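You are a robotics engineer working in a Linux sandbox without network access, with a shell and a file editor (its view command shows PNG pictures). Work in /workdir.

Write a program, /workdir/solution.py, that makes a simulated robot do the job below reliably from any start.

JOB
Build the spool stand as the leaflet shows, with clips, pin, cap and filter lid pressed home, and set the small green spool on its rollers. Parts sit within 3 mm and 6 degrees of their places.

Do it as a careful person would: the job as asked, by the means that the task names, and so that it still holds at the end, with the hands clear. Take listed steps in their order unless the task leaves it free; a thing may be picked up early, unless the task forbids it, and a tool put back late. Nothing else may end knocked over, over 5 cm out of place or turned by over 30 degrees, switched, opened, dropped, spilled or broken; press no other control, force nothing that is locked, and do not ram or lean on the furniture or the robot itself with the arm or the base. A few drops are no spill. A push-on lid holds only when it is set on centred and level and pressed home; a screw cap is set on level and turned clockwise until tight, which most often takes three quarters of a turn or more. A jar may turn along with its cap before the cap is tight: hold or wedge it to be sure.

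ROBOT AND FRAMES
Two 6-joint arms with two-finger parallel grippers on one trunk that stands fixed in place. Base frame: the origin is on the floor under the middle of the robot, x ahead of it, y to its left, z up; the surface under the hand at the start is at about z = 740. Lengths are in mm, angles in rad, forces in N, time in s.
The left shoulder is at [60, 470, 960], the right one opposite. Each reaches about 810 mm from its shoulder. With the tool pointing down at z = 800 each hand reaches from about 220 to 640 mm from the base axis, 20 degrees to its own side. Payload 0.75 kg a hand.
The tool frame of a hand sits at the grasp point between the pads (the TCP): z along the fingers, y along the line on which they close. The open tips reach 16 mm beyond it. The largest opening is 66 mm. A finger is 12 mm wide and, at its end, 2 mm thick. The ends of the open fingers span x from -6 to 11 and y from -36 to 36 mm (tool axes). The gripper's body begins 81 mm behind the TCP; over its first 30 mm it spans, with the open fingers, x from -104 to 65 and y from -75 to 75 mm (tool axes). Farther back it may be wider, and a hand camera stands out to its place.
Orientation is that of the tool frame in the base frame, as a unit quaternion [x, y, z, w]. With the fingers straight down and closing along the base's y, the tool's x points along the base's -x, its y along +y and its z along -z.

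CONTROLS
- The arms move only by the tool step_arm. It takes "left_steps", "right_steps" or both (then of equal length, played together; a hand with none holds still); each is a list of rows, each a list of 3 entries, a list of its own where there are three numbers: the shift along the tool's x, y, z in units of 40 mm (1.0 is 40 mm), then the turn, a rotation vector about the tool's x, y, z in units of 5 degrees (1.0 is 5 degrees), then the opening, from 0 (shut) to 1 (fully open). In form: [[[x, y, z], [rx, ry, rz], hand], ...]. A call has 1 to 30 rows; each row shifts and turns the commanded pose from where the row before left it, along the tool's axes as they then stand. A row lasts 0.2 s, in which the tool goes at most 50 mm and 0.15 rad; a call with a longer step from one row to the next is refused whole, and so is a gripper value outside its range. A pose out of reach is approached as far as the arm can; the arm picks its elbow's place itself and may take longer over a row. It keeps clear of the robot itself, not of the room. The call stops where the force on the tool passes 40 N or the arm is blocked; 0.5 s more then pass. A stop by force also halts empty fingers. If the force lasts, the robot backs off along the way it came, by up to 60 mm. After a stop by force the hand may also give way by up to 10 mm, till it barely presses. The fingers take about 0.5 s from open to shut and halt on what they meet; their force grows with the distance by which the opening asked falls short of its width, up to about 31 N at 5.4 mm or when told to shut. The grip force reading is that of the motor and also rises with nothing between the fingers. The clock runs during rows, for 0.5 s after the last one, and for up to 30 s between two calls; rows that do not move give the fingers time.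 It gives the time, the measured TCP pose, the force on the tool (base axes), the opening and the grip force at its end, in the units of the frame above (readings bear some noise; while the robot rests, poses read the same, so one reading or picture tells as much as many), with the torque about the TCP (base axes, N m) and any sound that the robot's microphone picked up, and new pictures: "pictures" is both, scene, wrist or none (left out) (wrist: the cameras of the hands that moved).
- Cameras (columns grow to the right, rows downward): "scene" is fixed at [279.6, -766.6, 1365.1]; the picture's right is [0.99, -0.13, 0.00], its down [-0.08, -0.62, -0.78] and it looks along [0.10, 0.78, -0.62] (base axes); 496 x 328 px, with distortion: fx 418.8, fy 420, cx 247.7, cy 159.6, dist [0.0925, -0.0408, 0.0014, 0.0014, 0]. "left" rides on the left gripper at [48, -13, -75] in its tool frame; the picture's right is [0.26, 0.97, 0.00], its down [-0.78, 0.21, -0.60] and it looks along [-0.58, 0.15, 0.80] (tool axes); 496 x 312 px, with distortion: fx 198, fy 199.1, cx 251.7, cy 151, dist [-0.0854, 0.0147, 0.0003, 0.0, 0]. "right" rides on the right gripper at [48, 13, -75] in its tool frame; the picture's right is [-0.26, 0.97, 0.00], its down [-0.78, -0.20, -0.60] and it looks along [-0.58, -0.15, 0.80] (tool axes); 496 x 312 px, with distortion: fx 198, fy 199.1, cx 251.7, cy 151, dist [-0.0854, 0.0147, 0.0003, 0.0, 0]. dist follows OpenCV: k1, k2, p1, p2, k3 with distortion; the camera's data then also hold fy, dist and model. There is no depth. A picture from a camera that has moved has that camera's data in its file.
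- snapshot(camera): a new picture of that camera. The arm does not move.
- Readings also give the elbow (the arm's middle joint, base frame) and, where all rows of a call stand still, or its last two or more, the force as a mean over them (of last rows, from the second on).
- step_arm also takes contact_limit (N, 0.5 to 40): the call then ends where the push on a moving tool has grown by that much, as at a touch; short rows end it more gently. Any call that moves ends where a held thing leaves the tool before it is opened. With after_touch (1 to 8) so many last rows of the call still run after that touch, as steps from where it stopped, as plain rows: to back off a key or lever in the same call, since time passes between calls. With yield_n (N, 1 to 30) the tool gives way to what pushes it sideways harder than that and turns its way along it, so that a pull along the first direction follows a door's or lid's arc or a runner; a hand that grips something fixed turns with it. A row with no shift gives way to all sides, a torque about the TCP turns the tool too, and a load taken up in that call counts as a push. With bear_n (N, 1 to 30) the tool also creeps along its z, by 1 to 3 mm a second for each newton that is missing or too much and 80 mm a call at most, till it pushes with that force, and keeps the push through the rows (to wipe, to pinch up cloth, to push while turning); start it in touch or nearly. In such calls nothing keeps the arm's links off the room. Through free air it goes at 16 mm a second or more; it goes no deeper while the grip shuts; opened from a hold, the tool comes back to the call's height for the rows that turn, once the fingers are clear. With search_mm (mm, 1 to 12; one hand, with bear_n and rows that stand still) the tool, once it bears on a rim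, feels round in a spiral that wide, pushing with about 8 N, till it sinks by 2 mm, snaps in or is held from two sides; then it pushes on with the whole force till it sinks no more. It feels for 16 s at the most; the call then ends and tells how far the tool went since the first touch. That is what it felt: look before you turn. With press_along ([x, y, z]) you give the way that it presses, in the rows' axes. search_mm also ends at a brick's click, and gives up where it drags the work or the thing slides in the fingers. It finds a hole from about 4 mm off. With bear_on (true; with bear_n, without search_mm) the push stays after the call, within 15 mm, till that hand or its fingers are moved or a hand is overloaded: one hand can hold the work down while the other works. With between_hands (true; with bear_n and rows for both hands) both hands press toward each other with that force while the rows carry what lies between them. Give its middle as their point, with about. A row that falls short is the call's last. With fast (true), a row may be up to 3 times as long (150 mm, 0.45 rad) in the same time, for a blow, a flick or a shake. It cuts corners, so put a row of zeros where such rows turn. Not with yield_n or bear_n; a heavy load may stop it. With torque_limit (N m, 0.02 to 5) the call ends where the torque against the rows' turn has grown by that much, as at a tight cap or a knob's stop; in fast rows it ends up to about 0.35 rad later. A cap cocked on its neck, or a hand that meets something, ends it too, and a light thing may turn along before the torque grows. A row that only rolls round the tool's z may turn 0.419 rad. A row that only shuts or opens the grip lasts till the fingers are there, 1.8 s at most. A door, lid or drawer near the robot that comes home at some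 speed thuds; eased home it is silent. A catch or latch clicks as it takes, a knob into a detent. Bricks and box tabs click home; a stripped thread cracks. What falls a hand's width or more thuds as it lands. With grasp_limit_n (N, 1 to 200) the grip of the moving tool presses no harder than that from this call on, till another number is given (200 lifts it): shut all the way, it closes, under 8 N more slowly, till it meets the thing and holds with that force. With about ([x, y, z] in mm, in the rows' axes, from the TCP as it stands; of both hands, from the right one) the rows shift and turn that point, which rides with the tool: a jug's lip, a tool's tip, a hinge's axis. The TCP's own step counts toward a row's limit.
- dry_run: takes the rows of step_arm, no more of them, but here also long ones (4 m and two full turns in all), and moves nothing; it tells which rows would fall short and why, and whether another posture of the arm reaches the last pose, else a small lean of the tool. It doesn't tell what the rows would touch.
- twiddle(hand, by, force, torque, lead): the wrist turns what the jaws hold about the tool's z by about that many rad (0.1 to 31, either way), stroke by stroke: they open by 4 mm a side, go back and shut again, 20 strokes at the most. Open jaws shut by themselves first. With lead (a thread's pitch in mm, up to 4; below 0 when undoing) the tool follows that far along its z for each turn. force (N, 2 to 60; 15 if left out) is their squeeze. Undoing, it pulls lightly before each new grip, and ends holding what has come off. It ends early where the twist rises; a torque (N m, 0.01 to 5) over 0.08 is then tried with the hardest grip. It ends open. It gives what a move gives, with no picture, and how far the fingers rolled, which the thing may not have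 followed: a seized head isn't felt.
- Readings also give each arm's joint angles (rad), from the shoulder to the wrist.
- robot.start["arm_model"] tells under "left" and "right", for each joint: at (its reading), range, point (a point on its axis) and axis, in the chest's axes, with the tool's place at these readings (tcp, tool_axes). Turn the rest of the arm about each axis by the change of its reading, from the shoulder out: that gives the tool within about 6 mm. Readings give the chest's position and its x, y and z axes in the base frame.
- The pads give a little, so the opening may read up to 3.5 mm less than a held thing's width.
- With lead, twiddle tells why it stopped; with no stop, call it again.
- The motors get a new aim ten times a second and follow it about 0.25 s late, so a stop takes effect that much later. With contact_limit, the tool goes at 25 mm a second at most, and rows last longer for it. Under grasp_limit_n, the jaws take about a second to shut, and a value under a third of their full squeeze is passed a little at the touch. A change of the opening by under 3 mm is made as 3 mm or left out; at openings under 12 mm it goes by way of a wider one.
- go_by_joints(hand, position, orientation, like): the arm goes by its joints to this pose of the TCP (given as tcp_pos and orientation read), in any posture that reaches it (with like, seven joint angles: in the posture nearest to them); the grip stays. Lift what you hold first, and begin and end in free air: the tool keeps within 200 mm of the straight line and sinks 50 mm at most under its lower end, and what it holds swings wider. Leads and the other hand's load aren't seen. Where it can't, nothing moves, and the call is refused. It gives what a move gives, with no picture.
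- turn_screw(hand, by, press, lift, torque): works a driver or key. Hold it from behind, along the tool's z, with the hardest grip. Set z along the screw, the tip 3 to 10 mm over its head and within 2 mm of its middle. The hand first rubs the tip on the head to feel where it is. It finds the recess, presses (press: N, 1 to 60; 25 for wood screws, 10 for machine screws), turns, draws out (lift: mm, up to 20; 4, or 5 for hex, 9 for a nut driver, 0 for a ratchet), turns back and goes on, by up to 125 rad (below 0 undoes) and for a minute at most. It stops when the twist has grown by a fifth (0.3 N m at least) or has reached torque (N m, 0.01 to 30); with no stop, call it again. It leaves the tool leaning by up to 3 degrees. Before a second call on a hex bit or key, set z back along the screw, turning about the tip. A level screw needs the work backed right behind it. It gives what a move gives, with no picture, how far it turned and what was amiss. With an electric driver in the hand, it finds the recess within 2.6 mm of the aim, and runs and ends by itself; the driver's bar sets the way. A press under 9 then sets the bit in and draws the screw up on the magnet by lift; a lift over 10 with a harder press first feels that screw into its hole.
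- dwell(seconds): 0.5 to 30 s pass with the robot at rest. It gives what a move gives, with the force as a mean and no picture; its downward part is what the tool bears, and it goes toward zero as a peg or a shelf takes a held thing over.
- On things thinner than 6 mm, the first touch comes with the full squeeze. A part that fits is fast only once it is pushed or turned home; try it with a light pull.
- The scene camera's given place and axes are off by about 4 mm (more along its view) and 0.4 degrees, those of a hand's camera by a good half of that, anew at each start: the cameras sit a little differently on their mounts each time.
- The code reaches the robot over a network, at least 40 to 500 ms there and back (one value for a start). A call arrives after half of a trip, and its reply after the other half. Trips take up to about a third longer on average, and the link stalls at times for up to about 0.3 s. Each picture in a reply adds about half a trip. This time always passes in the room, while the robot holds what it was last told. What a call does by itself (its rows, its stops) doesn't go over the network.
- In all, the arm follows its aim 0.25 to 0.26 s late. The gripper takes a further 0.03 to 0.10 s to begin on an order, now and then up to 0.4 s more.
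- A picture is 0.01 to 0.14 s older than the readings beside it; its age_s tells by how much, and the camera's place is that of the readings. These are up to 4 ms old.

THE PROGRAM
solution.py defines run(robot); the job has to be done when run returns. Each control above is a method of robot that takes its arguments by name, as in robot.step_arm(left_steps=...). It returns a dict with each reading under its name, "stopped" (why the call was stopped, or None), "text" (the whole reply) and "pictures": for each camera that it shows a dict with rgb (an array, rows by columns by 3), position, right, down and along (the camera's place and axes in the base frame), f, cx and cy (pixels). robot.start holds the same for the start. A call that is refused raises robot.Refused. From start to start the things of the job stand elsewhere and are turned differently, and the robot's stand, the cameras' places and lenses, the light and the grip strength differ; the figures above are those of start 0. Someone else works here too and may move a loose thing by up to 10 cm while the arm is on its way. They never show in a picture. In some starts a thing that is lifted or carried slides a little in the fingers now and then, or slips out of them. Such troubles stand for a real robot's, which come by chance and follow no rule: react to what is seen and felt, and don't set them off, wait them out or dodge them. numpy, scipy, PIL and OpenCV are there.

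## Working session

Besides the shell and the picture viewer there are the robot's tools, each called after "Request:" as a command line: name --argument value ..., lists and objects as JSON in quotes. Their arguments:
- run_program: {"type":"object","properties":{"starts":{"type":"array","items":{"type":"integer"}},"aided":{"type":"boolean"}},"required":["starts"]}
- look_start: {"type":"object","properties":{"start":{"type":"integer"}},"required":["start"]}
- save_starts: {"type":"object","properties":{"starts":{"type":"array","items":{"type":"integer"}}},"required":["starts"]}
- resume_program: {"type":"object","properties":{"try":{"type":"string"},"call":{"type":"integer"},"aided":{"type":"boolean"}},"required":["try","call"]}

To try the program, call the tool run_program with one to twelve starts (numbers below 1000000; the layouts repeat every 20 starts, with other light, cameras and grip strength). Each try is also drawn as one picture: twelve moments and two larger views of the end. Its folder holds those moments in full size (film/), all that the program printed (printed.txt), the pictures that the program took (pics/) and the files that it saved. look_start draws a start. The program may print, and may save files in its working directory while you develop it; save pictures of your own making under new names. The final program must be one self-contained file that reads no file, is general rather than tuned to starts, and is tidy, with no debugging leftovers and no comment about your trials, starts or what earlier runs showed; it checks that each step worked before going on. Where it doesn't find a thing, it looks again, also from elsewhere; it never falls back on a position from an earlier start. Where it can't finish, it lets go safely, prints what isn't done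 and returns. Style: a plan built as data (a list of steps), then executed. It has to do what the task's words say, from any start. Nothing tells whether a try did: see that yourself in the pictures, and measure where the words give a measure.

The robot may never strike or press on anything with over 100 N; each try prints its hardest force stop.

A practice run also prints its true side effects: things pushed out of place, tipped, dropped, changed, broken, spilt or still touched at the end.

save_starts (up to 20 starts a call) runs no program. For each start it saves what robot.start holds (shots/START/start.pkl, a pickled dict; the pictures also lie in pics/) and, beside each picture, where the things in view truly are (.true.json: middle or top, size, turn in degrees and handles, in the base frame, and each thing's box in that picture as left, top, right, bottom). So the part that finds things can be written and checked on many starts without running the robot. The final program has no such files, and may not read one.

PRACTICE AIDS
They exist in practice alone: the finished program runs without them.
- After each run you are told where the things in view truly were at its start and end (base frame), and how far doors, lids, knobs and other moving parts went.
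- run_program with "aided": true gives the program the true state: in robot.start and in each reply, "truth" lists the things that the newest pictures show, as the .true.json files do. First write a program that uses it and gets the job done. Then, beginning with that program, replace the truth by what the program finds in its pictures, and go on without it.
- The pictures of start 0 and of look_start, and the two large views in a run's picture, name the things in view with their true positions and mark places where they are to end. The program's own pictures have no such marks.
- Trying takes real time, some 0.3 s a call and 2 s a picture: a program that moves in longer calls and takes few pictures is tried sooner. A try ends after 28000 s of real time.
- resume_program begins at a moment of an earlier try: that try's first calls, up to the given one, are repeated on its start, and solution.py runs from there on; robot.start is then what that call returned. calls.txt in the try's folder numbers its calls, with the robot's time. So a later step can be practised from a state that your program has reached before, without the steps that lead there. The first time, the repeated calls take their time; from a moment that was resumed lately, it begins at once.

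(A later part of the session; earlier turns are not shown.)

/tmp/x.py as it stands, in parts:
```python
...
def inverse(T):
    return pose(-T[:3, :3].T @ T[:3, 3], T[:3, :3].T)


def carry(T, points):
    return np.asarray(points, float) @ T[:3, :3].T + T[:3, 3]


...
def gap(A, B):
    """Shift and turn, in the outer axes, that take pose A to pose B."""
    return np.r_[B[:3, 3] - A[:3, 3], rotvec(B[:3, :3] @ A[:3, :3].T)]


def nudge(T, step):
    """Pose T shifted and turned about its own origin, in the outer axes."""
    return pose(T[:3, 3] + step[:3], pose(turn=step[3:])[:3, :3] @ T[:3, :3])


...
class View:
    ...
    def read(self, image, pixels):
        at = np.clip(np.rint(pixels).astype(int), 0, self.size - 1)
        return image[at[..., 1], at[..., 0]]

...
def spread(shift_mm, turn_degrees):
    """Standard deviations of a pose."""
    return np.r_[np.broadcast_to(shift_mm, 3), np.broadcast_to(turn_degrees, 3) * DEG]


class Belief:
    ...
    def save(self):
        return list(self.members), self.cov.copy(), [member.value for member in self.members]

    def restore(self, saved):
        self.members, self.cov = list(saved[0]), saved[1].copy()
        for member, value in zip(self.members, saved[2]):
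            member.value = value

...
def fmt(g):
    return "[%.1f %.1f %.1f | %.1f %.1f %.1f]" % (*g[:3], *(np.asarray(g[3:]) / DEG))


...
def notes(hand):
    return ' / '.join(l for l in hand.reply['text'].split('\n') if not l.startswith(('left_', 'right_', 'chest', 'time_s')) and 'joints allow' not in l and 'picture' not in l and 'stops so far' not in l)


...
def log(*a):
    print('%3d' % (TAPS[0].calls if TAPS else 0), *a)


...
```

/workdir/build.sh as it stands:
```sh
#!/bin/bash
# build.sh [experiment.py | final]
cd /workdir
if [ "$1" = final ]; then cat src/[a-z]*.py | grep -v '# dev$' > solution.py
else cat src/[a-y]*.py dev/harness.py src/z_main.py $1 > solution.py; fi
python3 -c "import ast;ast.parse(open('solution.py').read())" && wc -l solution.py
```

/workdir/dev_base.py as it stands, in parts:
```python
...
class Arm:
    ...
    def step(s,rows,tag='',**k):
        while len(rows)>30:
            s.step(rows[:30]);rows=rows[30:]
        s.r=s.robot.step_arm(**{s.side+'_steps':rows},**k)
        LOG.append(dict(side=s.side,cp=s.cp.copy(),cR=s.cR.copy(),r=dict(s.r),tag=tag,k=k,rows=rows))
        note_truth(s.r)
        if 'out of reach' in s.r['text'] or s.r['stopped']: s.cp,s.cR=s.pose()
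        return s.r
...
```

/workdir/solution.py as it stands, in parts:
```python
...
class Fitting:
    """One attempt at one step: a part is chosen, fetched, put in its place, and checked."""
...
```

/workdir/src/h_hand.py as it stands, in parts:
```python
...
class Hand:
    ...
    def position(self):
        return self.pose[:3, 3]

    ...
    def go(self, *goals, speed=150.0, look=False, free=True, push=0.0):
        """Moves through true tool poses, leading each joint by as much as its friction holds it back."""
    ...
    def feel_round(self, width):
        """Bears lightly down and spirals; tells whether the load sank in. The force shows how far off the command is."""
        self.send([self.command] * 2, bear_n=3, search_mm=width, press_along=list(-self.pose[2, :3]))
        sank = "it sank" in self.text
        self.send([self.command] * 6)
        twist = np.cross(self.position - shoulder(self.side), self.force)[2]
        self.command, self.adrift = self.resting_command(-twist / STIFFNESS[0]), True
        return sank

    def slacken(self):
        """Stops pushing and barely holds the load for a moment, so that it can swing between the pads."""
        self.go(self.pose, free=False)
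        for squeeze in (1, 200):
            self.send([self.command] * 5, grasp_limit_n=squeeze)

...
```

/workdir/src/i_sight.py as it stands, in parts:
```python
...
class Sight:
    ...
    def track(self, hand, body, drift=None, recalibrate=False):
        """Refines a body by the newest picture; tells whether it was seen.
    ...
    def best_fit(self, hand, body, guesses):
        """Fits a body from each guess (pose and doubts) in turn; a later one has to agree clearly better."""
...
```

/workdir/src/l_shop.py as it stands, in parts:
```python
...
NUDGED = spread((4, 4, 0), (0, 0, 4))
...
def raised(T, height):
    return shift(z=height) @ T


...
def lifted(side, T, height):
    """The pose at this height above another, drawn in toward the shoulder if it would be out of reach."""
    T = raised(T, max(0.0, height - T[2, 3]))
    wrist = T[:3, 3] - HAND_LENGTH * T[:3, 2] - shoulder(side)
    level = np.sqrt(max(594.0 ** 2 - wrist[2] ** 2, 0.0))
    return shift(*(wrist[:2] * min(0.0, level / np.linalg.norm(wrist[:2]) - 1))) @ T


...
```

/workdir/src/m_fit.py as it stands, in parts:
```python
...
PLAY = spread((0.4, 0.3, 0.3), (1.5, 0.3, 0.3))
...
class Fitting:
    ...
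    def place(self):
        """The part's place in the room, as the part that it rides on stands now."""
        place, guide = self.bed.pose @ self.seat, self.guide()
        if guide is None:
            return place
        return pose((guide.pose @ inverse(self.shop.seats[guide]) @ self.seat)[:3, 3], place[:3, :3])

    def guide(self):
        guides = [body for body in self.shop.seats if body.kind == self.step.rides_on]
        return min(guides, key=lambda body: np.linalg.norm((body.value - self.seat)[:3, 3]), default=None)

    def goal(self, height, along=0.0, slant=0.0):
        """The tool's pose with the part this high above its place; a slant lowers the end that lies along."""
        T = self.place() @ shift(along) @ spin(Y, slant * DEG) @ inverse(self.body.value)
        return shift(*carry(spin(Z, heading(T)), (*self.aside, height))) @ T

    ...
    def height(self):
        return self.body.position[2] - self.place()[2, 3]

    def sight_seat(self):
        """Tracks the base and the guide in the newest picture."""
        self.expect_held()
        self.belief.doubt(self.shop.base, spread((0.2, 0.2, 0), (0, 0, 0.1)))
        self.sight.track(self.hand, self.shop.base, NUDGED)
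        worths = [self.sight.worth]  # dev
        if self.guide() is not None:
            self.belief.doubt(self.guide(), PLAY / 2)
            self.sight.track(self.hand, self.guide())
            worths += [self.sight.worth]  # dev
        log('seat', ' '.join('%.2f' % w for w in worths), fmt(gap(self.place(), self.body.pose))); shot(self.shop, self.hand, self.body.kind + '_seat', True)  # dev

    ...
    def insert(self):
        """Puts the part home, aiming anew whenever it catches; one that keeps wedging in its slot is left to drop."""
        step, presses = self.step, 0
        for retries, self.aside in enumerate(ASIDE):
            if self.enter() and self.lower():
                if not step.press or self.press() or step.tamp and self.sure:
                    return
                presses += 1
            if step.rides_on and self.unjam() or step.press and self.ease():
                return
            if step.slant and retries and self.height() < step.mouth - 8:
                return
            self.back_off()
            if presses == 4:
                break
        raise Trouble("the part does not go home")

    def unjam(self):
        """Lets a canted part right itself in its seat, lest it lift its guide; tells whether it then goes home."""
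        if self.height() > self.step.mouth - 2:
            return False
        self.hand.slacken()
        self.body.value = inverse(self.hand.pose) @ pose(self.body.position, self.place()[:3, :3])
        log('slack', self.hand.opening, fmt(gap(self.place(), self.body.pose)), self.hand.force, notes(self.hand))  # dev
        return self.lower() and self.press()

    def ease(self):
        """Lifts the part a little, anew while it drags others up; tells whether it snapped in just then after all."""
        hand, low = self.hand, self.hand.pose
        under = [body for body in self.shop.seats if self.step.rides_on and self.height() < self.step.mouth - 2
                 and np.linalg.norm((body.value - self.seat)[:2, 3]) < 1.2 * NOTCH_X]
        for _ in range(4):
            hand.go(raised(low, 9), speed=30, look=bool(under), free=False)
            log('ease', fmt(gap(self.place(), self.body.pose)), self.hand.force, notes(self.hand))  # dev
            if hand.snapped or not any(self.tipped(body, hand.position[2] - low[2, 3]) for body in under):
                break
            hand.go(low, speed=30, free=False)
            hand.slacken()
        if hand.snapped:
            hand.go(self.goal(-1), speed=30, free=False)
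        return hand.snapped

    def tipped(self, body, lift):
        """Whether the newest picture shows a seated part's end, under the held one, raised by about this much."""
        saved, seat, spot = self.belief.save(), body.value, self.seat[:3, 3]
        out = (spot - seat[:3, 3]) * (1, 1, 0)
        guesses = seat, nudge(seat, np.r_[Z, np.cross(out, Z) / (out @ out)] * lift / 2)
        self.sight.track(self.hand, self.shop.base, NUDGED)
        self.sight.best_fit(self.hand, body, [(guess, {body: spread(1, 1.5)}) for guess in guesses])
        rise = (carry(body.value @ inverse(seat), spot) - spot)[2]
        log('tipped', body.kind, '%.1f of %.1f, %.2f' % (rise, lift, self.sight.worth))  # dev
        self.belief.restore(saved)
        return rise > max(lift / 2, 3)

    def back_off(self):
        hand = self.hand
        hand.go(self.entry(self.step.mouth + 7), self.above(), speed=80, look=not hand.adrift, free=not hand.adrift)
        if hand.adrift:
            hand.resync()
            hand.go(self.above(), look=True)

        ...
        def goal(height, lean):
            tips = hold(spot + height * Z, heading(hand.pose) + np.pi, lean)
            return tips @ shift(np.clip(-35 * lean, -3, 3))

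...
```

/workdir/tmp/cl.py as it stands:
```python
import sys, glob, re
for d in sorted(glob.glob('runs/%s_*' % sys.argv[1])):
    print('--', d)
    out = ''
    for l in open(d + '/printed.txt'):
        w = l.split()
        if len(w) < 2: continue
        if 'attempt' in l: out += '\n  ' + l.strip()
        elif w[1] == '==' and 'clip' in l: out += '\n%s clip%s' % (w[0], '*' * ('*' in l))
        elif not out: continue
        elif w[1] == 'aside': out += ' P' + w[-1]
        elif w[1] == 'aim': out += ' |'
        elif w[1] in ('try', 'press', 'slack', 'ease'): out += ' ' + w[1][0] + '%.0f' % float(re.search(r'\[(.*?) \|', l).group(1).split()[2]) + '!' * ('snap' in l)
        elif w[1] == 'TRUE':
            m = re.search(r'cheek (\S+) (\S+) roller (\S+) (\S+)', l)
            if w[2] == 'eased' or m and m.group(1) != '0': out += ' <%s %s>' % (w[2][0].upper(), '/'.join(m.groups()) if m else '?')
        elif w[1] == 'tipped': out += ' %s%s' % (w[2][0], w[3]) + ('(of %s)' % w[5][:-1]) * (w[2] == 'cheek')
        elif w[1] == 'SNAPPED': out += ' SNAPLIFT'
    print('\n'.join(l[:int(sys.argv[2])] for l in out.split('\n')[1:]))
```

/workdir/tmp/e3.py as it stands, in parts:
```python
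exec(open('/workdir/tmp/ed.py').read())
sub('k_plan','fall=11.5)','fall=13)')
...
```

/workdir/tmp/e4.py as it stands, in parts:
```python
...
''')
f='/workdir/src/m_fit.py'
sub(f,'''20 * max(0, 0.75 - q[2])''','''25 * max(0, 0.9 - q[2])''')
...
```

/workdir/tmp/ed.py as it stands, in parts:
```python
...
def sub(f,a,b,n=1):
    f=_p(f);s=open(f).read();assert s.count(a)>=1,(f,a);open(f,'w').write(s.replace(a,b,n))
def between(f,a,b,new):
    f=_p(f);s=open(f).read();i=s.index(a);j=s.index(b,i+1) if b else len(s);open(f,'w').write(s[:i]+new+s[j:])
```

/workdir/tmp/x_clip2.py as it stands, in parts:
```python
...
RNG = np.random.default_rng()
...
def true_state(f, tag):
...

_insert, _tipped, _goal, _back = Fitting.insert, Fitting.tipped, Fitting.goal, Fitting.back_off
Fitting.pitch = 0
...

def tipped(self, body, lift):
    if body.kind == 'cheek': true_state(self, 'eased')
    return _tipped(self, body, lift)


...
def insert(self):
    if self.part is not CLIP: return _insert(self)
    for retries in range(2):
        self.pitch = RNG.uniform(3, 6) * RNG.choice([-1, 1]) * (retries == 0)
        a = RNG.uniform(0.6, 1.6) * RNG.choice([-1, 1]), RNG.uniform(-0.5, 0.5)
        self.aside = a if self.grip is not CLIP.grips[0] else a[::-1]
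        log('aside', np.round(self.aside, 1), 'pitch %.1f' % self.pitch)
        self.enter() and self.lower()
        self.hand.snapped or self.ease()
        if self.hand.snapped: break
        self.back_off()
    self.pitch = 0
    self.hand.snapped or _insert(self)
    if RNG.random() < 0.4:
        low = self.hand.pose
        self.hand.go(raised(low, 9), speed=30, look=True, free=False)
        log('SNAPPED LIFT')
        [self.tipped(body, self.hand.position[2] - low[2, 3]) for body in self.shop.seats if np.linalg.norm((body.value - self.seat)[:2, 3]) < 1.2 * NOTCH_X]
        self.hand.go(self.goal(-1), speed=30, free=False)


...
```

```bash
cd /workdir && cat tmp/ed.py && python3 - <<'EOF'
exec(open('/workdir/tmp/ed.py').read())
s = open('src/m_fit.py').read()
a, b = s.index('    def ease(self):'), s.index('    def back_off(self):')
new = '''    def ease(self):
        """Lifts the part, anew while it drags its guide up; tells whether it snapped in just then after all."""
        hand, low, lift = self.hand, self.hand.pose, 6
        for _ in range(7 if self.in_guide() else 0):
            hand.go(raised(low, lift), speed=30, look=True, free=False)
            log('ease', fmt(gap(self.place(), self.body.pose)), self.hand.force, notes(self.hand))  # dev
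            if not hand.snapped and self.axle_rise() > 2.4:
                hand.go(low, speed=30, free=False)
                hand.slacken()
            elif hand.snapped or hand.position[2] > low[2, 3] + 6:
                break
            else:
                lift += 3
        else:
            hand.go(raised(low, lift), speed=30, free=False)
            log('ease', fmt(gap(self.place(), self.body.pose)), self.hand.force, notes(self.hand))  # dev
        if hand.snapped:
            hand.go(self.goal(-1), speed=30, free=False)
        return hand.snapped

    def axle_rise(self):
        """How far the newest picture shows the roller's end under the seat to be lifted."""
        roller, spot, saved = self.nearest("roller"), self.seat[:3, 3], self.belief.save()
        seat, out = roller.value, (spot - roller.value[:3, 3]) * (1, 1, 0)
        tipping = np.r_[Z, np.cross(out, Z) / (out @ out)] / 2
        doubt = np.vstack([np.diag(spread((0.5, 1, 0.2), 0.3)), 6 * tipping])
        self.sight.track(self.hand, self.shop.base, NUDGED)
        self.sight.best_fit(self.hand, roller, [(nudge(seat, 3 * tipping), {roller: doubt})])
        rise = (carry(roller.value @ inverse(seat), spot) - spot)[2]
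        log('tipped', 'roller', '%.1f' % rise, '%.2f' % self.sight.worth)  # dev
        self.belief.restore(saved)
        return rise

'''
s = s[:a] + new + s[b:]
open('src/m_fit.py', 'w').write(s)
sub('m_fit', '''        place, guide = self.bed.pose @ self.seat, self.guide()
''', '''        place, guide = self.bed.pose @ self.seat, self.nearest(self.step.rides_on)
''')
sub('m_fit', '''    def guide(self):
        guides = [body for body in self.shop.seats if body.kind == self.step.rides_on]
        return min(guides, key=lambda body: np.linalg.norm((body.value - self.seat)[:3, 3]), default=None)
''', '''    def nearest(self, kind):
        """The part of this kind in the stand that is nearest to the seat, if there is any."""
        fitted = [body for body in self.shop.seats if body.kind == kind]
        return min(fitted, key=lambda body: np.linalg.norm((body.value - self.seat)[:3, 3]), default=None)

    def in_guide(self):
        return self.step.rides_on and self.height() < self.step.mouth - 2
''')
sub('m_fit', '''        if self.guide() is not None:
            self.belief.doubt(self.guide(), PLAY / 2)
            self.sight.track(self.hand, self.guide())
''', '''        if self.step.rides_on:
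            guide = self.nearest(self.step.rides_on)
            self.belief.doubt(guide, PLAY / 2)
            self.sight.track(self.hand, guide)
''')
sub('m_fit', '''            if step.rides_on and self.unjam() or step.press and self.ease():''', '''            if self.in_guide() and self.unjam() or step.press and self.ease():''')
sub('m_fit', '''        if self.height() > self.step.mouth - 2:
            return False
        self.hand.slacken()''', '''        self.hand.slacken()''')
sub('h_hand', '''"""Bears lightly down and spirals; tells whether the load sank in. The force shows how far off the command is."""''', '''"""Bears lightly down and spirals; tells whether the load sank in. The force then shows the command's lead."""''')
EOF
grep -n "guide" src/*.py
```

```text
def _p(f): return f if '/' in f else '/workdir/src/'+f+'.py'
def sub(f,a,b,n=1):
    f=_p(f);s=open(f).read();assert s.count(a)>=1,(f,a);open(f,'w').write(s.replace(a,b,n))
def between(f,a,b,new):
    f=_p(f);s=open(f).read();i=s.index(a);j=s.index(b,i+1) if b else len(s);open(f,'w').write(s[:i]+new+s[j:])
src/a_head.py:1:"""Builds the spool stand with two arms, guided by the hand cameras.
src/m_fit.py:156:        place, guide = self.bed.pose @ self.seat, self.nearest(self.step.rides_on)
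src/m_fit.py:157:        if guide is None:
src/m_fit.py:159:        return pose((guide.pose @ inverse(self.shop.seats[guide]) @ self.seat)[:3, 3], place[:3, :3])
src/m_fit.py:166:    def in_guide(self):
src/m_fit.py:182:        """Tracks the base and the guide in the newest picture."""
src/m_fit.py:188:            guide = self.nearest(self.step.rides_on)
src/m_fit.py:189:            self.belief.doubt(guide, PLAY / 2)
src/m_fit.py:190:            self.sight.track(self.hand, guide)
src/m_fit.py:248:            if self.in_guide() and self.unjam() or step.press and self.ease():
src/m_fit.py:258:        """Lets a canted part right itself in its seat, lest it lift its guide; tells whether it then goes home."""
src/m_fit.py:265:        """Lifts the part, anew while it drags its guide up; tells whether it snapped in just then after all."""
src/m_fit.py:267:        for _ in range(7 if self.in_guide() else 0):
src/m_fit.py:347:        """Over a seat with play, which will not guide the part, brings it to rest right over its place."""
```

```bash
cd /workdir && python3 - <<'EOF'
exec(open('/workdir/tmp/ed.py').read())
between('m_fit', '    def ease(self):', '    def axle_rise(self):', '''    def ease(self):
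        """Stops pushing and lifts a little; tells whether the part snapped in just then, and if so lowers it again."""
        if self.in_guide():
            self.work_free()
        else:
            self.hand.go(raised(self.hand.pose, 6), speed=30, free=False)
        log('ease', fmt(gap(self.place(), self.body.pose)), self.hand.force, notes(self.hand))  # dev
        if self.hand.snapped:
            self.hand.go(self.goal(-1), speed=30, free=False)
        return self.hand.snapped

    def work_free(self):
        """Lifts the part in its guide, setting it down and slackening anew whenever the stand comes up with it."""
        hand, low, lift = self.hand, self.hand.pose, 6
        for _ in range(7):
            hand.go(raised(low, lift), speed=30, look=True, free=False)
            log('lift', '%.1f' % (hand.position[2] - low[2, 3]))  # dev
            if not hand.snapped and self.axle_rise() > 2.4:
                hand.go(low, speed=30, free=False)
                hand.slacken()
            elif hand.snapped or hand.position[2] > low[2, 3] + 6:
                return
            else:
                lift += 3

''')
s = open('tmp/x_clip2.py').read()
s = s.replace("Fitting.tipped", "Fitting.axle_rise").replace("""def tipped(self, body, lift):
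    if body.kind == 'cheek': true_state(self, 'eased')
    return _tipped(self, body, lift)""", """def tipped(self):
    true_state(self, 'eased')
    return _tipped(self)""")
a, b = s.index("    if RNG.random() < 0.4:"), s.index("Fitting.insert, Fitting.axle_rise, Fitting.goal, Fitting.back_off = insert")
s = s[:a] + "\n\n" + s[b:]
s = s.replace("self.pitch = RNG.uniform(3, 6) * RNG.choice([-1, 1]) * (retries == 0)", "self.pitch = RNG.uniform(4, 6.5) * RNG.choice([-1, 1])")
open('tmp/x_clip3.py', 'w').write(s)
s = open('tmp/cl.py').read()
s = s.replace("""out += ' %s%s' % (w[2][0], w[3]) + ('(of %s)' % w[5][:-1]) * (w[2] == 'cheek')""", """out += ' r%s' % w[3]
        elif w[1] == 'lift': out += ' L%s' % w[2]""").replace("if w[2] == 'eased' or m and m.group(1) != '0'", "if not m or m.group(1) != '0'")
open('tmp/cl.py', 'w').write(s)
EOF
./build.sh tmp/x_clip3.py && tail -45 solution.py
```

```text
2471 solution.py
    T = h.reply.get('truth') or []
    b = [t for t in T if t['name'] == 'spool stand base']
    if not b: return log('TRUE', tag, 'nobase')
    B = inverse(flat(*b[0]['centre'][:2], DECK_Z, b[0]['yaw'] * DEG))
    s = f.seat[:3, 3]
    near = lambda name, p: min(((carry(B, np.array(t['centre'])) - p, t) for t in T if t['name'] == name), key=lambda a: np.linalg.norm(a[0]), default=(np.full(3, 99.), {}))
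    c, k, r = near('axle clip', s + (0, 0, 12)), near('side cheek', np.array([CRADLE_X, s[1], 12])), near('spool roller', np.array([s[0], 0, 20]))
    log('TRUE', tag, 'clip', c[0], c[1].get('tilt'), 'cheek %.0f' % k[0][2], k[1].get('tilt'), 'roller %.0f' % r[0][2], r[1].get('tilt'), 'h %.1f' % f.height())
    shot(f.shop, h, 'clip_' + tag, True)


_insert, _tipped, _goal, _back = Fitting.insert, Fitting.axle_rise, Fitting.goal, Fitting.back_off
Fitting.pitch = 0


def goal(self, height, along=0.0, slant=0.0):
    return _goal(self, height, along, slant + self.pitch)


def tipped(self):
    true_state(self, 'eased')
    return _tipped(self)


def back_off(self):
    _back(self)
    if self.part is CLIP: true_state(self, 'backed')


def insert(self):
    if self.part is not CLIP: return _insert(self)
    for retries in range(2):
        self.pitch = RNG.uniform(4, 6.5) * RNG.choice([-1, 1])
        a = RNG.uniform(0.6, 1.6) * RNG.choice([-1, 1]), RNG.uniform(-0.5, 0.5)
        self.aside = a if self.grip is not CLIP.grips[0] else a[::-1]
        log('aside', np.round(self.aside, 1), 'pitch %.1f' % self.pitch)
        self.enter() and self.lower()
        self.hand.snapped or self.ease()
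        if self.hand.snapped: break
        self.back_off()
    self.pitch = 0
    self.hand.snapped or _insert(self)


Fitting.insert, Fitting.axle_rise, Fitting.goal, Fitting.back_off = insert, tipped, goal, back_off
```

Request:
run_program --starts '[580,581,583,585,586,588,590,591]' --aided true

```text
start 580: the program ran to its end; ended at 630 s after 264 calls; force stops 0; side effects: none; picture: runs/081_start580/film.png
truly, at the start (base frame, mm): spool stand base middle [432.0, 56.0, 750.0], turned 91.0 degrees; side cheek middle [369.0, 394.0, 770.0], turned -84.0 degrees; spool roller middle [399.0, 308.0, 758.0], turned -84.0 degrees; side cheek middle [429.0, 400.0, 770.0], turned -84.0 degrees; spool roller middle [405.0, 253.0, 758.0], turned -84.0 degrees; filter pot middle [434.0, -185.0, 761.0], turned -75.0 degrees; filter wad middle [452.0, -253.0, 759.0], turned -75.0 degrees; guide pulley middle [524.0, -234.0, 751.0], turned -75.0 degrees; small green spool middle [519.0, 357.0, 814.0], turned -84.0 degrees; axle clip middle [360.0, -199.0, 756.0], turned -75.0 degrees; axle clip middle [374.0, -252.0, 756.0], turned -75.0 degrees; axle clip middle [388.0, -305.0, 756.0], turned -75.0 degrees; axle clip middle [402.0, -358.0, 756.0], turned -75.0 degrees; filter lid middle [471.0, -325.0, 752.0], turned -75.0 degrees; pulley pin middle [507.0, -166.0, 764.0], turned -75.0 degrees; pin cap middle [543.0, -306.0, 751.0], turned -75.0 degrees
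truly, at the end (base frame, mm): spool stand base middle [405.0, -25.0, 750.0], turned -26.0 degrees; side cheek middle [348.0, -35.0, 772.0], turned -26.0 degrees; spool roller middle [329.0, 12.0, 780.0], turned -27.0 degrees; side cheek middle [378.0, 26.0, 772.0], turned 154.0 degrees; spool roller middle [396.0, -21.0, 780.0], turned 154.0 degrees; filter pot middle [431.0, -187.0, 761.0], turned -76.0 degrees; filter wad middle [449.0, -255.0, 759.0], turned -76.0 degrees; guide pulley middle [521.0, -236.0, 751.0], turned -76.0 degrees; small green spool middle [519.0, 358.0, 814.0], turned -84.0 degrees; axle clip middle [344.0, 43.0, 798.0], turned -26.0 degrees; axle clip middle [382.0, -51.0, 798.0], turned 153.0 degrees; axle clip middle [313.0, -18.0, 798.0], turned 153.0 degrees; axle clip middle [412.0, 9.0, 798.0], turned -26.0 degrees; filter lid middle [467.0, -327.0, 752.0], turned -76.0 degrees; pulley pin middle [504.0, -169.0, 764.0], turned -76.0 degrees; pin cap middle [540.0, -309.0, 751.0], turned -76.0 degrees

start 581: the program ran to its end; ended at 710 s after 383 calls; force stops 0; side effects: none; picture: runs/081_start581/film.png
truly, at the start (base frame, mm): spool stand base middle [476.0, 100.0, 750.0], turned -74.0 degrees; side cheek middle [331.0, 474.0, 770.0], turned -85.0 degrees; spool roller middle [359.0, 387.0, 758.0], turned -85.0 degrees; side cheek middle [391.0, 479.0, 770.0], turned -85.0 degrees; spool roller middle [364.0, 333.0, 758.0], turned -85.0 degrees; filter pot middle [389.0, -148.0, 761.0], turned -75.0 degrees; filter wad middle [407.0, -215.0, 759.0], turned -75.0 degrees; guide pulley middle [480.0, -195.0, 751.0], turned -75.0 degrees; small green spool middle [480.0, 434.0, 814.0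], turned -85.0 degrees; axle clip middle [315.0, -163.0, 756.0], turned -75.0 degrees; axle clip middle [330.0, -216.0, 756.0], turned -75.0 degrees; axle clip middle [344.0, -269.0, 756.0], turned -75.0 degrees; axle clip middle [359.0, -322.0, 756.0], turned -75.0 degrees; filter lid middle [427.0, -287.0, 752.0], turned -75.0 degrees; pulley pin middle [461.0, -128.0, 764.0], turned -75.0 degrees; pin cap middle [500.0, -267.0, 751.0], turned -75.0 degrees
truly, at the end (base frame, mm): spool stand base middle [368.0, 2.0, 750.0], turned -16.0 degrees; side cheek middle [314.0, -18.0, 772.0], turned -16.0 degrees; spool roller middle [287.0, 26.0, 780.0], turned -15.0 degrees; side cheek middle [332.0, 48.0, 772.0], turned 164.0 degrees; spool roller middle [359.0, 5.0, 780.0], turned 165.0 degrees; filter pot middle [389.0, -149.0, 761.0], turned -75.0 degrees; filter wad middle [408.0, -216.0, 759.0], turned -75.0 degrees; guide pulley middle [480.0, -196.0, 751.0], turned -75.0 degrees; small green spool middle [480.0, 435.0, 814.0], turned -85.0 degrees; axle clip middle [368.0, 37.0, 798.0], turned 164.0 degrees; axle clip middle [295.0, 57.0, 798.0], turned -16.0 degrees; axle clip middle [350.0, -28.0, 798.0], turned 164.0 degrees; axle clip middle [277.0, -7.0, 798.0], turned 164.0 degrees; filter lid middle [427.0, -288.0, 752.0], turned -75.0 degrees; pulley pin middle [462.0, -129.0, 764.0], turned -75.0 degrees; spool stand parts tray middle [420.0, 428.0, 746.0], turned -85.0 degrees

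start 583: the program ran to its end; ended at 527 s after 263 calls; force stops 0; side effects: none; picture: runs/081_start583/film.png
truly, at the start (base frame, mm): spool stand base middle [486.0, 37.0, 750.0], turned 67.0 degrees; side cheek middle [345.0, 430.0, 770.0], turned -87.0 degrees; spool roller middle [369.0, 342.0, 758.0], turned -87.0 degrees; side cheek middle [405.0, 433.0, 770.0], turned -87.0 degrees; spool roller middle [372.0, 287.0, 758.0], turned -87.0 degrees; filter pot middle [432.0, -186.0, 761.0], turned -80.0 degrees; filter wad middle [443.0, -255.0, 759.0], turned -80.0 degrees; guide pulley middle [517.0, -242.0, 751.0], turned -80.0 degrees; small green spool middle [493.0, 383.0, 814.0], turned -87.0 degrees; axle clip middle [357.0, -193.0, 756.0], turned -80.0 degrees; axle clip middle [366.0, -247.0, 756.0], turned -80.0 degrees; axle clip middle [375.0, -302.0, 756.0], turned -80.0 degrees; axle clip middle [384.0, -356.0, 756.0], turned -80.0 degrees; filter lid middle [456.0, -329.0, 752.0], turned -80.0 degrees; pulley pin middle [506.0, -173.0, 764.0], turned -80.0 degrees; pin cap middle [530.0, -316.0, 751.0], turned -80.0 degrees
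truly, at the end (base frame, mm): spool stand base middle [425.0, -26.0, 750.0], turned -23.0 degrees; side cheek middle [368.0, -39.0, 772.0], turned -23.0 degrees; spool roller middle [346.0, 7.0, 780.0], turned -23.0 degrees; side cheek middle [394.0, 23.0, 772.0], turned 157.0 degrees; spool roller middle [416.0, -22.0, 780.0], turned 157.0 degrees; filter pot middle [431.0, -186.0, 761.0], turned -81.0 degrees; filter wad middle [443.0, -255.0, 759.0], turned -81.0 degrees; guide pulley middle [517.0, -243.0, 751.0], turned -81.0 degrees; small green spool middle [492.0, 383.0, 814.0], turned -87.0 degrees; axle clip middle [359.0, 38.0, 798.0], turned -23.0 degrees; axle clip middle [403.0, -54.0, 798.0], turned 158.0 degrees; axle clip middle [333.0, -24.0, 798.0], turned 158.0 degrees; axle clip middle [429.0, 9.0, 798.0], turned -22.0 degrees; filter lid middle [455.0, -329.0, 752.0], turned -81.0 degrees; pulley pin middle [506.0, -174.0, 764.0], turned -81.0 degrees; pin cap middle [529.0, -317.0, 751.0], turned -81.0 degrees

start 585: the program ran to its end; ended at 643 s after 281 calls; force stops 0; side effects: none; picture: runs/081_start585/film.png
truly, at the start (base frame, mm): spool stand base middle [409.0, 137.0, 750.0], turned -95.0 degrees; side cheek middle [311.0, 520.0, 770.0], turned -86.0 degrees; spool roller middle [337.0, 433.0, 758.0], turned -86.0 degrees; side cheek middle [371.0, 524.0, 770.0], turned -86.0 degrees; spool roller middle [341.0, 378.0, 758.0], turned -86.0 degrees; filter pot middle [420.0, -88.0, 761.0], turned -87.0 degrees; filter wad middle [424.0, -158.0, 759.0], turned -87.0 degrees; guide pulley middle [499.0, -154.0, 751.0], turned -87.0 degrees; small green spool middle [459.0, 476.0, 814.0],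 turned -86.0 degrees; axle clip middle [345.0, -87.0, 756.0], turned -87.0 degrees; axle clip middle [348.0, -142.0, 756.0], turned -87.0 degrees; axle clip middle [351.0, -197.0, 756.0], turned -87.0 degrees; axle clip middle [353.0, -252.0, 756.0], turned -87.0 degrees; filter lid middle [428.0, -233.0, 752.0], turned -87.0 degrees; pin cap middle [502.0, -229.0, 751.0], turned -87.0 degrees; spool stand fittings tray middle [429.0, -168.0, 748.0], turned -87.0 degrees
truly, at the end (base frame, mm): spool stand base middle [367.0, 22.0, 750.0], turned -9.0 degrees; side cheek middle [315.0, -4.0, 772.0], turned 171.0 degrees; spool roller middle [283.0, 36.0, 780.0], turned -9.0 degrees; side cheek middle [326.0, 63.0, 772.0], turned 171.0 degrees; spool roller middle [358.0, 24.0, 780.0], turned 172.0 degrees; filter pot middle [416.0, -94.0, 761.0], turned -87.0 degrees; filter wad middle [420.0, -164.0, 759.0], turned -87.0 degrees; guide pulley middle [494.0, -160.0, 751.0], turned -87.0 degrees; small green spool middle [460.0, 476.0, 814.0], turned -86.0 degrees; axle clip middle [363.0, 58.0, 798.0], turned -11.0 degrees; axle clip middle [288.0, 69.0, 798.0], turned -9.0 degrees; axle clip middle [353.0, -10.0, 798.0], turned 171.0 degrees; axle clip middle [277.0, 2.0, 798.0], turned 171.0 degrees; filter lid middle [423.0, -239.0, 752.0], turned -87.0 degrees; pulley pin middle [491.0, -91.0, 764.0], turned -87.0 degrees; pin cap middle [498.0, -235.0, 751.0], turned -87.0 degrees

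start 586: the program ran to its end; ended at 513 s after 268 calls; force stops 0; side effects: none; picture: runs/081_start586/film.png
truly, at the start (base frame, mm): spool stand base middle [450.0, 57.0, 750.0], turned 21.0 degrees; side cheek middle [402.0, 399.0, 770.0], turned -88.0 degrees; spool roller middle [425.0, 311.0, 758.0], turned -88.0 degrees; side cheek middle [461.0, 401.0, 770.0], turned -88.0 degrees; spool roller middle [427.0, 256.0, 758.0], turned -88.0 degrees; filter pot middle [485.0, -136.0, 761.0], turned -96.0 degrees; filter wad middle [478.0, -206.0, 759.0], turned -96.0 degrees; guide pulley middle [553.0, -214.0, 751.0], turned -96.0 degrees; small green spool middle [548.0, 351.0, 814.0], turned -88.0 degrees; axle clip middle [411.0, -123.0, 756.0], turned -96.0 degrees; axle clip middle [406.0, -178.0, 756.0], turned -96.0 degrees; axle clip middle [400.0, -233.0, 756.0], turned -96.0 degrees; axle clip middle [394.0, -288.0, 756.0], turned -96.0 degrees; filter lid middle [470.0, -280.0, 752.0], turned -96.0 degrees; pulley pin middle [560.0, -144.0, 764.0], turned -96.0 degrees; pin cap middle [545.0, -288.0, 751.0], turned -96.0 degrees
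truly, at the end (base frame, mm): spool stand base middle [427.0, 5.0, 750.0], turned -19.0 degrees; side cheek middle [371.0, -11.0, 772.0], turned -19.0 degrees; spool roller middle [346.0, 33.0, 780.0], turned -19.0 degrees; side cheek middle [393.0, 53.0, 772.0], turned 161.0 degrees; spool roller middle [418.0, 7.0, 780.0], turned 161.0 degrees; filter pot middle [484.0, -137.0, 761.0], turned -96.0 degrees; filter wad middle [477.0, -207.0, 759.0], turned -96.0 degrees; guide pulley middle [552.0, -214.0, 751.0], turned -96.0 degrees; small green spool middle [548.0, 352.0, 814.0], turned -88.0 degrees; axle clip middle [407.0, -24.0, 798.0], turned 161.0 degrees; axle clip middle [335.0, 1.0, 798.0], turned 161.0 degrees; axle clip middle [357.0, 66.0, 798.0], turned -18.0 degrees; axle clip middle [429.0, 41.0, 798.0], turned 161.0 degrees; filter lid middle [470.0, -281.0, 752.0], turned -96.0 degrees; pin cap middle [544.0, -289.0, 751.0], turned -96.0 degrees; spool stand parts tray middle [488.0, 348.0, 746.0], turned -88.0 degrees

start 588: the program ran to its end; ended at 616 s after 288 calls; force stops 0; side effects: none; picture: runs/081_start588/film.png
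truly, at the start (base frame, mm): spool stand base middle [447.0, 13.0, 750.0], turned 153.0 degrees; side cheek middle [361.0, 335.0, 770.0], turned -80.0 degrees; spool roller middle [396.0, 251.0, 758.0], turned -80.0 degrees; side cheek middle [420.0, 346.0, 770.0], turned -80.0 degrees; spool roller middle [406.0, 197.0, 758.0], turned -80.0 degrees; filter pot middle [433.0, -193.0, 761.0], turned -82.0 degrees; filter wad middle [442.0, -263.0, 759.0], turned -82.0 degrees; guide pulley middle [517.0, -253.0, 751.0], turned -82.0 degrees; small green spool middle [513.0, 309.0, 814.0], turned -80.0 degrees; axle clip middle [358.0, -198.0, 756.0], turned -82.0 degrees; axle clip middle [365.0, -253.0, 756.0], turned -82.0 degrees; axle clip middle [373.0, -307.0, 756.0], turned -82.0 degrees; axle clip middle [380.0, -362.0, 756.0], turned -82.0 degrees; filter lid middle [452.0, -337.0, 752.0], turned -82.0 degrees; pulley pin middle [507.0, -183.0, 764.0], turned -82.0 degrees; pin cap middle [527.0, -327.0, 751.0], turned -82.0 degrees
truly, at the end (base frame, mm): spool stand base middle [425.0, -24.0, 750.0], turned -38.0 degrees; side cheek middle [367.0, -22.0, 772.0], turned -38.0 degrees; spool roller middle [358.0, 29.0, 780.0], turned -38.0 degrees; side cheek middle [408.0, 32.0, 772.0], turned -38.0 degrees; spool roller middle [418.0, -18.0, 780.0], turned -38.0 degrees; filter pot middle [431.0, -194.0, 761.0], turned -82.0 degrees; filter wad middle [441.0, -263.0, 759.0], turned -82.0 degrees; guide pulley middle [515.0, -253.0, 751.0], turned -82.0 degrees; small green spool middle [513.0, 309.0, 814.0], turned -80.0 degrees; axle clip middle [337.0, 2.0, 798.0], turned -38.0 degrees; axle clip middle [397.0, -45.0, 798.0], turned 142.0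 degrees; axle clip middle [438.0, 9.0, 798.0], turned -38.0 degrees; axle clip middle [378.0, 55.0, 798.0], turned -39.0 degrees; filter lid middle [451.0, -337.0, 752.0], turned -82.0 degrees; pulley pin middle [505.0, -184.0, 764.0], turned -82.0 degrees; pin cap middle [525.0, -327.0, 751.0], turned -82.0 degrees

start 590: the program ran to its end; ended at 567 s after 279 calls; force stops 0; side effects: none; picture: runs/081_start590/film.png
truly, at the start (base frame, mm): spool stand base middle [416.0, 19.0, 750.0], turned 26.0 degrees; side cheek middle [348.0, 370.0, 770.0], turned -95.0 degrees; spool roller middle [359.0, 280.0, 758.0], turned -95.0 degrees; side cheek middle [407.0, 364.0, 770.0], turned -95.0 degrees; spool roller middle [354.0, 225.0, 758.0], turned -95.0 degrees; filter pot middle [394.0, -228.0, 761.0], turned -77.0 degrees; filter wad middle [410.0, -296.0, 759.0], turned -77.0 degrees; guide pulley middle [483.0, -279.0, 751.0], turned -77.0 degrees; small green spool middle [487.0, 303.0, 814.0], turned -95.0 degrees; axle clip middle [320.0, -240.0, 756.0], turned -77.0 degrees; axle clip middle [333.0, -294.0, 756.0], turned -77.0 degrees; axle clip middle [345.0, -347.0, 756.0], turned -77.0 degrees; axle clip middle [358.0, -401.0, 756.0], turned -77.0 degrees; filter lid middle [428.0, -369.0, 752.0], turned -77.0 degrees; pulley pin middle [467.0, -211.0, 764.0], turned -77.0 degrees; pin cap middle [501.0, -352.0, 751.0], turned -77.0 degrees
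truly, at the end (base frame, mm): spool stand base middle [391.0, -16.0, 750.0], turned -24.0 degrees; side cheek middle [334.0, -28.0, 772.0], turned -24.0 degrees; spool roller middle [313.0, 18.0, 780.0], turned -24.0 degrees; side cheek middle [361.0, 34.0, 772.0], turned 156.0 degrees; spool roller middle [383.0, -12.0, 780.0], turned 156.0 degrees; filter pot middle [391.0, -229.0, 761.0], turned -77.0 degrees; filter wad middle [407.0, -297.0, 759.0], turned -77.0 degrees; guide pulley middle [480.0, -280.0, 751.0], turned -77.0 degrees; small green spool middle [487.0, 304.0, 814.0], turned -96.0 degrees; axle clip middle [396.0, 19.0, 798.0], turned -24.0 degrees; axle clip middle [326.0, 49.0, 798.0], turned -23.0 degrees; axle clip middle [369.0, -43.0, 798.0], turned 156.0 degrees; axle clip middle [299.0, -12.0, 798.0], turned -24.0 degrees; filter lid middle [424.0, -370.0, 752.0], turned -77.0 degrees; pulley pin middle [463.0, -212.0, 764.0], turned -76.0 degrees; pin cap middle [497.0, -353.0, 751.0], turned -76.0 degrees

start 591: the program ran to its end; ended at 597 s after 271 calls; force stops 0; side effects: none; picture: runs/081_start591/film.png
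truly, at the start (base frame, mm): spool stand base middle [473.0, 44.0, 750.0], turned -91.0 degrees; side cheek middle [366.0, 410.0, 770.0], turned -95.0 degrees; spool roller middle [378.0, 320.0, 758.0], turned -95.0 degrees; side cheek middle [425.0, 405.0, 770.0], turned -95.0 degrees; spool roller middle [374.0, 265.0, 758.0], turned -95.0 degrees; filter pot middle [446.0, -149.0, 761.0], turned -87.0 degrees; filter wad middle [450.0, -219.0, 759.0], turned -87.0 degrees; guide pulley middle [525.0, -215.0, 751.0], turned -87.0 degrees; small green spool middle [506.0, 345.0, 814.0], turned -95.0 degrees; axle clip middle [371.0, -148.0, 756.0], turned -87.0 degrees; axle clip middle [374.0, -203.0, 756.0], turned -87.0 degrees; axle clip middle [377.0, -258.0, 756.0], turned -87.0 degrees; axle clip middle [380.0, -313.0, 756.0], turned -87.0 degrees; filter lid middle [454.0, -294.0, 752.0], turned -87.0 degrees; pulley pin middle [521.0, -145.0, 764.0], turned -87.0 degrees; pin cap middle [529.0, -290.0, 751.0], turned -87.0 degrees
truly, at the end (base frame, mm): spool stand base middle [419.0, -3.0, 750.0], turned -25.0 degrees; side cheek middle [362.0, -13.0, 772.0], turned -25.0 degrees; spool roller middle [343.0, 34.0, 780.0], turned -25.0 degrees; side cheek middle [391.0, 48.0, 772.0], turned 155.0 degrees; spool roller middle [411.0, 2.0, 780.0], turned 154.0 degrees; filter pot middle [445.0, -151.0, 761.0], turned -87.0 degrees; filter wad middle [449.0, -220.0, 759.0], turned -87.0 degrees; guide pulley middle [524.0, -216.0, 751.0], turned -87.0 degrees; small green spool middle [506.0, 345.0, 814.0], turned -94.0 degrees; axle clip middle [396.0, -30.0, 798.0], turned 154.0 degrees; axle clip middle [328.0, 3.0, 798.0], turned 155.0 degrees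; axle clip middle [357.0, 64.0, 798.0], turned -25.0 degrees; axle clip middle [425.0, 32.0, 798.0], turned -26.0 degrees; filter lid middle [453.0, -295.0, 752.0], turned -87.0 degrees; pin cap middle [528.0, -291.0, 751.0], turned -87.0 degrees; spool stand parts tray middle [446.0, 349.0, 746.0], turned -95.0 degrees
```

```bash
cd /workdir && python3 tmp/cl.py 081 520
```

```text
-- runs/081_start580
104 clip* P-5.9 | t4 L2.0 r-1.8 L3.8 r-2.1 L11.7 r-0.8 e16 P5.6 | t7 t4 L5.4 r-1.9 L6.4 r-1.6 e10 | t6 t2 p0 p-0!
137 clip P6.4 | t3 L4.1 r2.1 L7.5 r-0.8 e11 P4.9 | t13 e16 | t8 t6 t1 p1 p0!
171 clip P6.0 | t8 t7 t7 L3.4 r2.4 L4.6 r2.4 L3.5 r2.7 L4.5 r2.2 L6.4 r2.3 e14 P6.5 | t7 t4 L3.1 <E 3/1/2/93> r7.0 L4.5 r0.0 L8.5 r1.4 e13 | t10 t3 p1 p0!
226 clip P4.1 | t6 t2 L2.3 <E 1/1/1/89> r0.0 L4.8 r-0.9 L7.5 r1.2 e9 P5.4 | t7 t4 L5.8 r1.2 L7.7 r0.9 e11 | t7 t2 p1 p0!
-- runs/081_start581
114 clip P5.8 | t8 t4 L5.2 r-0.4 L8.9 r-0.6 e13 P-4.9 | t5 L0.1 r0.5 L1.9 r0.2 L5.9 r0.4 L8.1 r0.0 e13 | t10 t4 p2 p2 p2 p0!
156 clip P-4.3 | t5 L0.2 r0.5 L3.2 r-0.2 L9.7 r-0.0 e14 P-6.2 | t5 L11.7 r-0.5 e17 | t6 t4 p2 p0!
189 clip P-6.2 | t6 t5 L6.5 r0.1 e12 P-6.0 | t5 L7.3 r1.5 e13 | t8 t5 p2 p1 p0!
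222 clip P-5.5 | t6 t4 L2.6 <E 3/0/1/88> r3.0 L4.8 r0.4 L8.4 r0.4 e12 P-5.3 | t6 t5 L2.8 <E 3/2/1/88> r3.5 L1.7 <E 2/1/1/88> r1.5 L4.7 <E 5/1/3/86> r5.6 L6.3 r1.3 e11 | t12 e20 | t12 e19 | t11 e19 | t13 e18 | t12 e18 | t12 e20 | t12 e19 | t7 t7 t7 s7 t7 t6 L3.2 <E 3/2/2/87> r3.4 L4.7 <E 4/1/2/86> r4.7 L8.3 r0.9 e15 | t13 e20 | t7 t7 t6 s7 t6 t6 L3.9 <E 4/2/2/87> r4.1 L5.3 r0.6 L8.6 r0.7 e15 | t12 e20 | t9 t8 s9 t9 L8.9 r-0.5 e18 | t13 e21 | t6 t3 p2 p1!
-- runs/081_start583
106 clip* P-5.9 | t11 t4 L0.3 r-0.9 L2.3 <E 2/3/1/88> r1.1 L4.7 <E 4/3/2/86> r2.6 L6.4 <E 6/1/3/85> r5.2 L7.3 r-0.1 e11 P4.8 | t8 t3 L6.4 r-1.0 e9 | t8 t4 p4 p3 p3 p2 s8 t3 p2 p0 p-1!
162 clip P-5.9 | t8 t5 L8.1 r-0.9 e13 P4.1 | t4 L13.9 r-0.0 e18 | t3 p2 p2 p-0!
192 clip P-4.4 | t8 t4 L7.4 r0.7 e12 P4.4 | t5 L7.6 r2.0 e12 | t5 p2 p0!
223 clip P-6.1 | t6 t5 L3.0 <E 3/1/2/87> r4.1 L5.0 r0.8 L7.5 r0.7 e13 P4.8 | t11 e16 | t4 p2 p1!
-- runs/081_start585
123 clip P-6.4 | t13 e21 P-4.9 | t6 t3 L5.8 r0.3 L10.4 r-0.1 e13 | t6 t3 p2 p1!
156 clip P-5.2 | t5 L7.2 r-0.5 e12 P-5.0 | t10 t4 L9.9 r-0.9 e14 | t7 t2 p2 p1!
190 clip P-4.1 | t6 t3 L5.6 r-2.6 L9.7 r-0.5 e13 P4.5 | t7 t4 L7.9 r1.6 e12 | t7 t2 p1 p1 p0!
227 clip P-5.6 | t9 t4 L6.6 r-1.0 e11 P-5.8 | t6 t4 L2.7 <E 3/1/1/88> r1.7 L6.4 r-0.8 e11 | t6 t3 p3 p3 p3 p2 s3 p3 p2 p2 p2 L4.1 r-1.2 L7.5 r0.4 e10 | t6 t2 p1 p0!
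-- runs/081_start586
102 clip* P-5.7 | t2 L3.2 r-1.6 L4.5 r-0.9 L5.5 r-1.0 L9.5 r-0.4 e12 P6.3 | t9 t3 L4.6 <E 4/0/2/86> r2.0 L4.7 <E 4/1/2/86> r2.4 L6.2 r-1.0 e9 | t1 p-0!
137 clip* P-4.1 | t6 t4 L5.6 r0.2 L6.4 r-0.7 e11 P5.0 | t5 L10.6 r-0.4 e16 | t8 t4 p4 p4 p3 p3 s5 p3 p3 p3 p1 L6.8 r-0.4 e8 | t8 t2 p1 p-0!
188 clip P5.9 | t9 t4 L5.6 r1.2 L8.1 r1.1 e12 P4.8 | t10 t4 L7.7 r0.3 e12 | t4 p1 p0 p-1!
220 clip P4.9 | t9 t2 L3.3 r3.6 L6.0 r2.8 L5.9 r-0.2 L9.7 r2.2 e12 P4.2 | t9 t2 L4.9 r2.0 L8.7 r2.2 e11 | t7 t2 p1 p0 p-1!
-- runs/081_start588
133 clip* P-5.6 | t5 L7.0 r-0.4 e12 P-6.3 | t8 t5 L6.7 r0.0 e12 | t7 t4 p4 p2 p0!
171 clip* P-5.3 | t10 t3 L5.5 r-1.5 L8.6 r-1.0 e11 P5.2 | t7 t4 L6.5 r-0.6 e11 | t9 t2 p2 p2 p2 p-0 s-0 p-1 p-1 p-2!
217 clip P4.4 | t5 L3.1 r-1.3 L6.2 r-0.9 e11 P-5.2 | t8 t5 L4.5 r0.8 L9.0 r1.1 e14 | t7 t2 p1 p-0!
250 clip P5.8 | t11 e16 P5.7 | t8 t3 L5.1 r2.1 L8.2 r1.6 e11 | t6 t2 p2 p1!
-- runs/081_start590
  roller in its notches, attempt 1: the part is not in the fingers | t25 t14 t6 t-0 | t25 t15 t6 t-0
130 clip P-5.5 | t5 L3.4 <E 3/1/2/87> r2.9 L-1.8 r-0.5 L8.0 r-0.1 e13 P4.1 | t3 L5.8 r-0.5 L7.5 r-0.2 e11 | t8 t2 p2 p1!
171 clip P-6.5 | t6 t6 t6 L8.9 r-0.6 e15 P5.9 | t8 t4 L4.1 r-1.0 L6.6 r-0.4 e10 | t8 t5 p2 p2 p0!
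210 clip P-5.8 | t6 t5 L3.9 r1.1 L5.0 r1.1 L7.9 r0.3 e13 P5.4 | t12 e17 | t8 t3 p2 p1!
241 clip P-6.4 | t6 t3 L2.1 r2.0 L5.0 r1.4 L8.1 r1.9 e11 P-6.0 | t8 t3 L3.1 r1.8 L5.9 r1.7 L11.3 r1.8 e15 | t9 t1 p0 p-1!
-- runs/081_start591
112 clip* P5.8 | t10 t6 t4 L7.0 r-1.6 e11 P-6.5 | t10 t10 L4.0 r-1.7 L6.6 r-1.3 e17 | t3 p1 p0!
150 clip* P5.1 | t9 t3 L5.2 r-0.9 L8.5 r-2.9 e12 P-4.4 | t7 t5 L5.5 r-1.3 L8.1 r-1.0 e13 | t7 t1 p0 p-0!
186 clip P4.4 | t4 L9.1 r2.9 L5.7 r1.9 L8.9 r1.3 e13 P-4.3 | t6 t3 L7.7 r0.3 e11 | t9 t3 p3 p3 p2 p2 s4 p1 p0!
230 clip P4.7 | t6 t3 L2.5 <E 1/2/1/88> r3.5 L5.5 r0.9 L6.1 r-0.4 e9 P-5.0 | t9 t5 L9.0 r1.1 e14 | t10 t5 p2 p1 p0!
```

```bash
cd /workdir && ./build.sh final && python3 tmp/lint.py; awk 'length>120' solution.py; grep -n "log(\|shot(\|dump(\|# dev" solution.py | grep -v snapshot; cp solution.py old/final_082.py; cp -r src old/src_082
```

```text
2220 solution.py
dev? 918     def snapshot(self):
```

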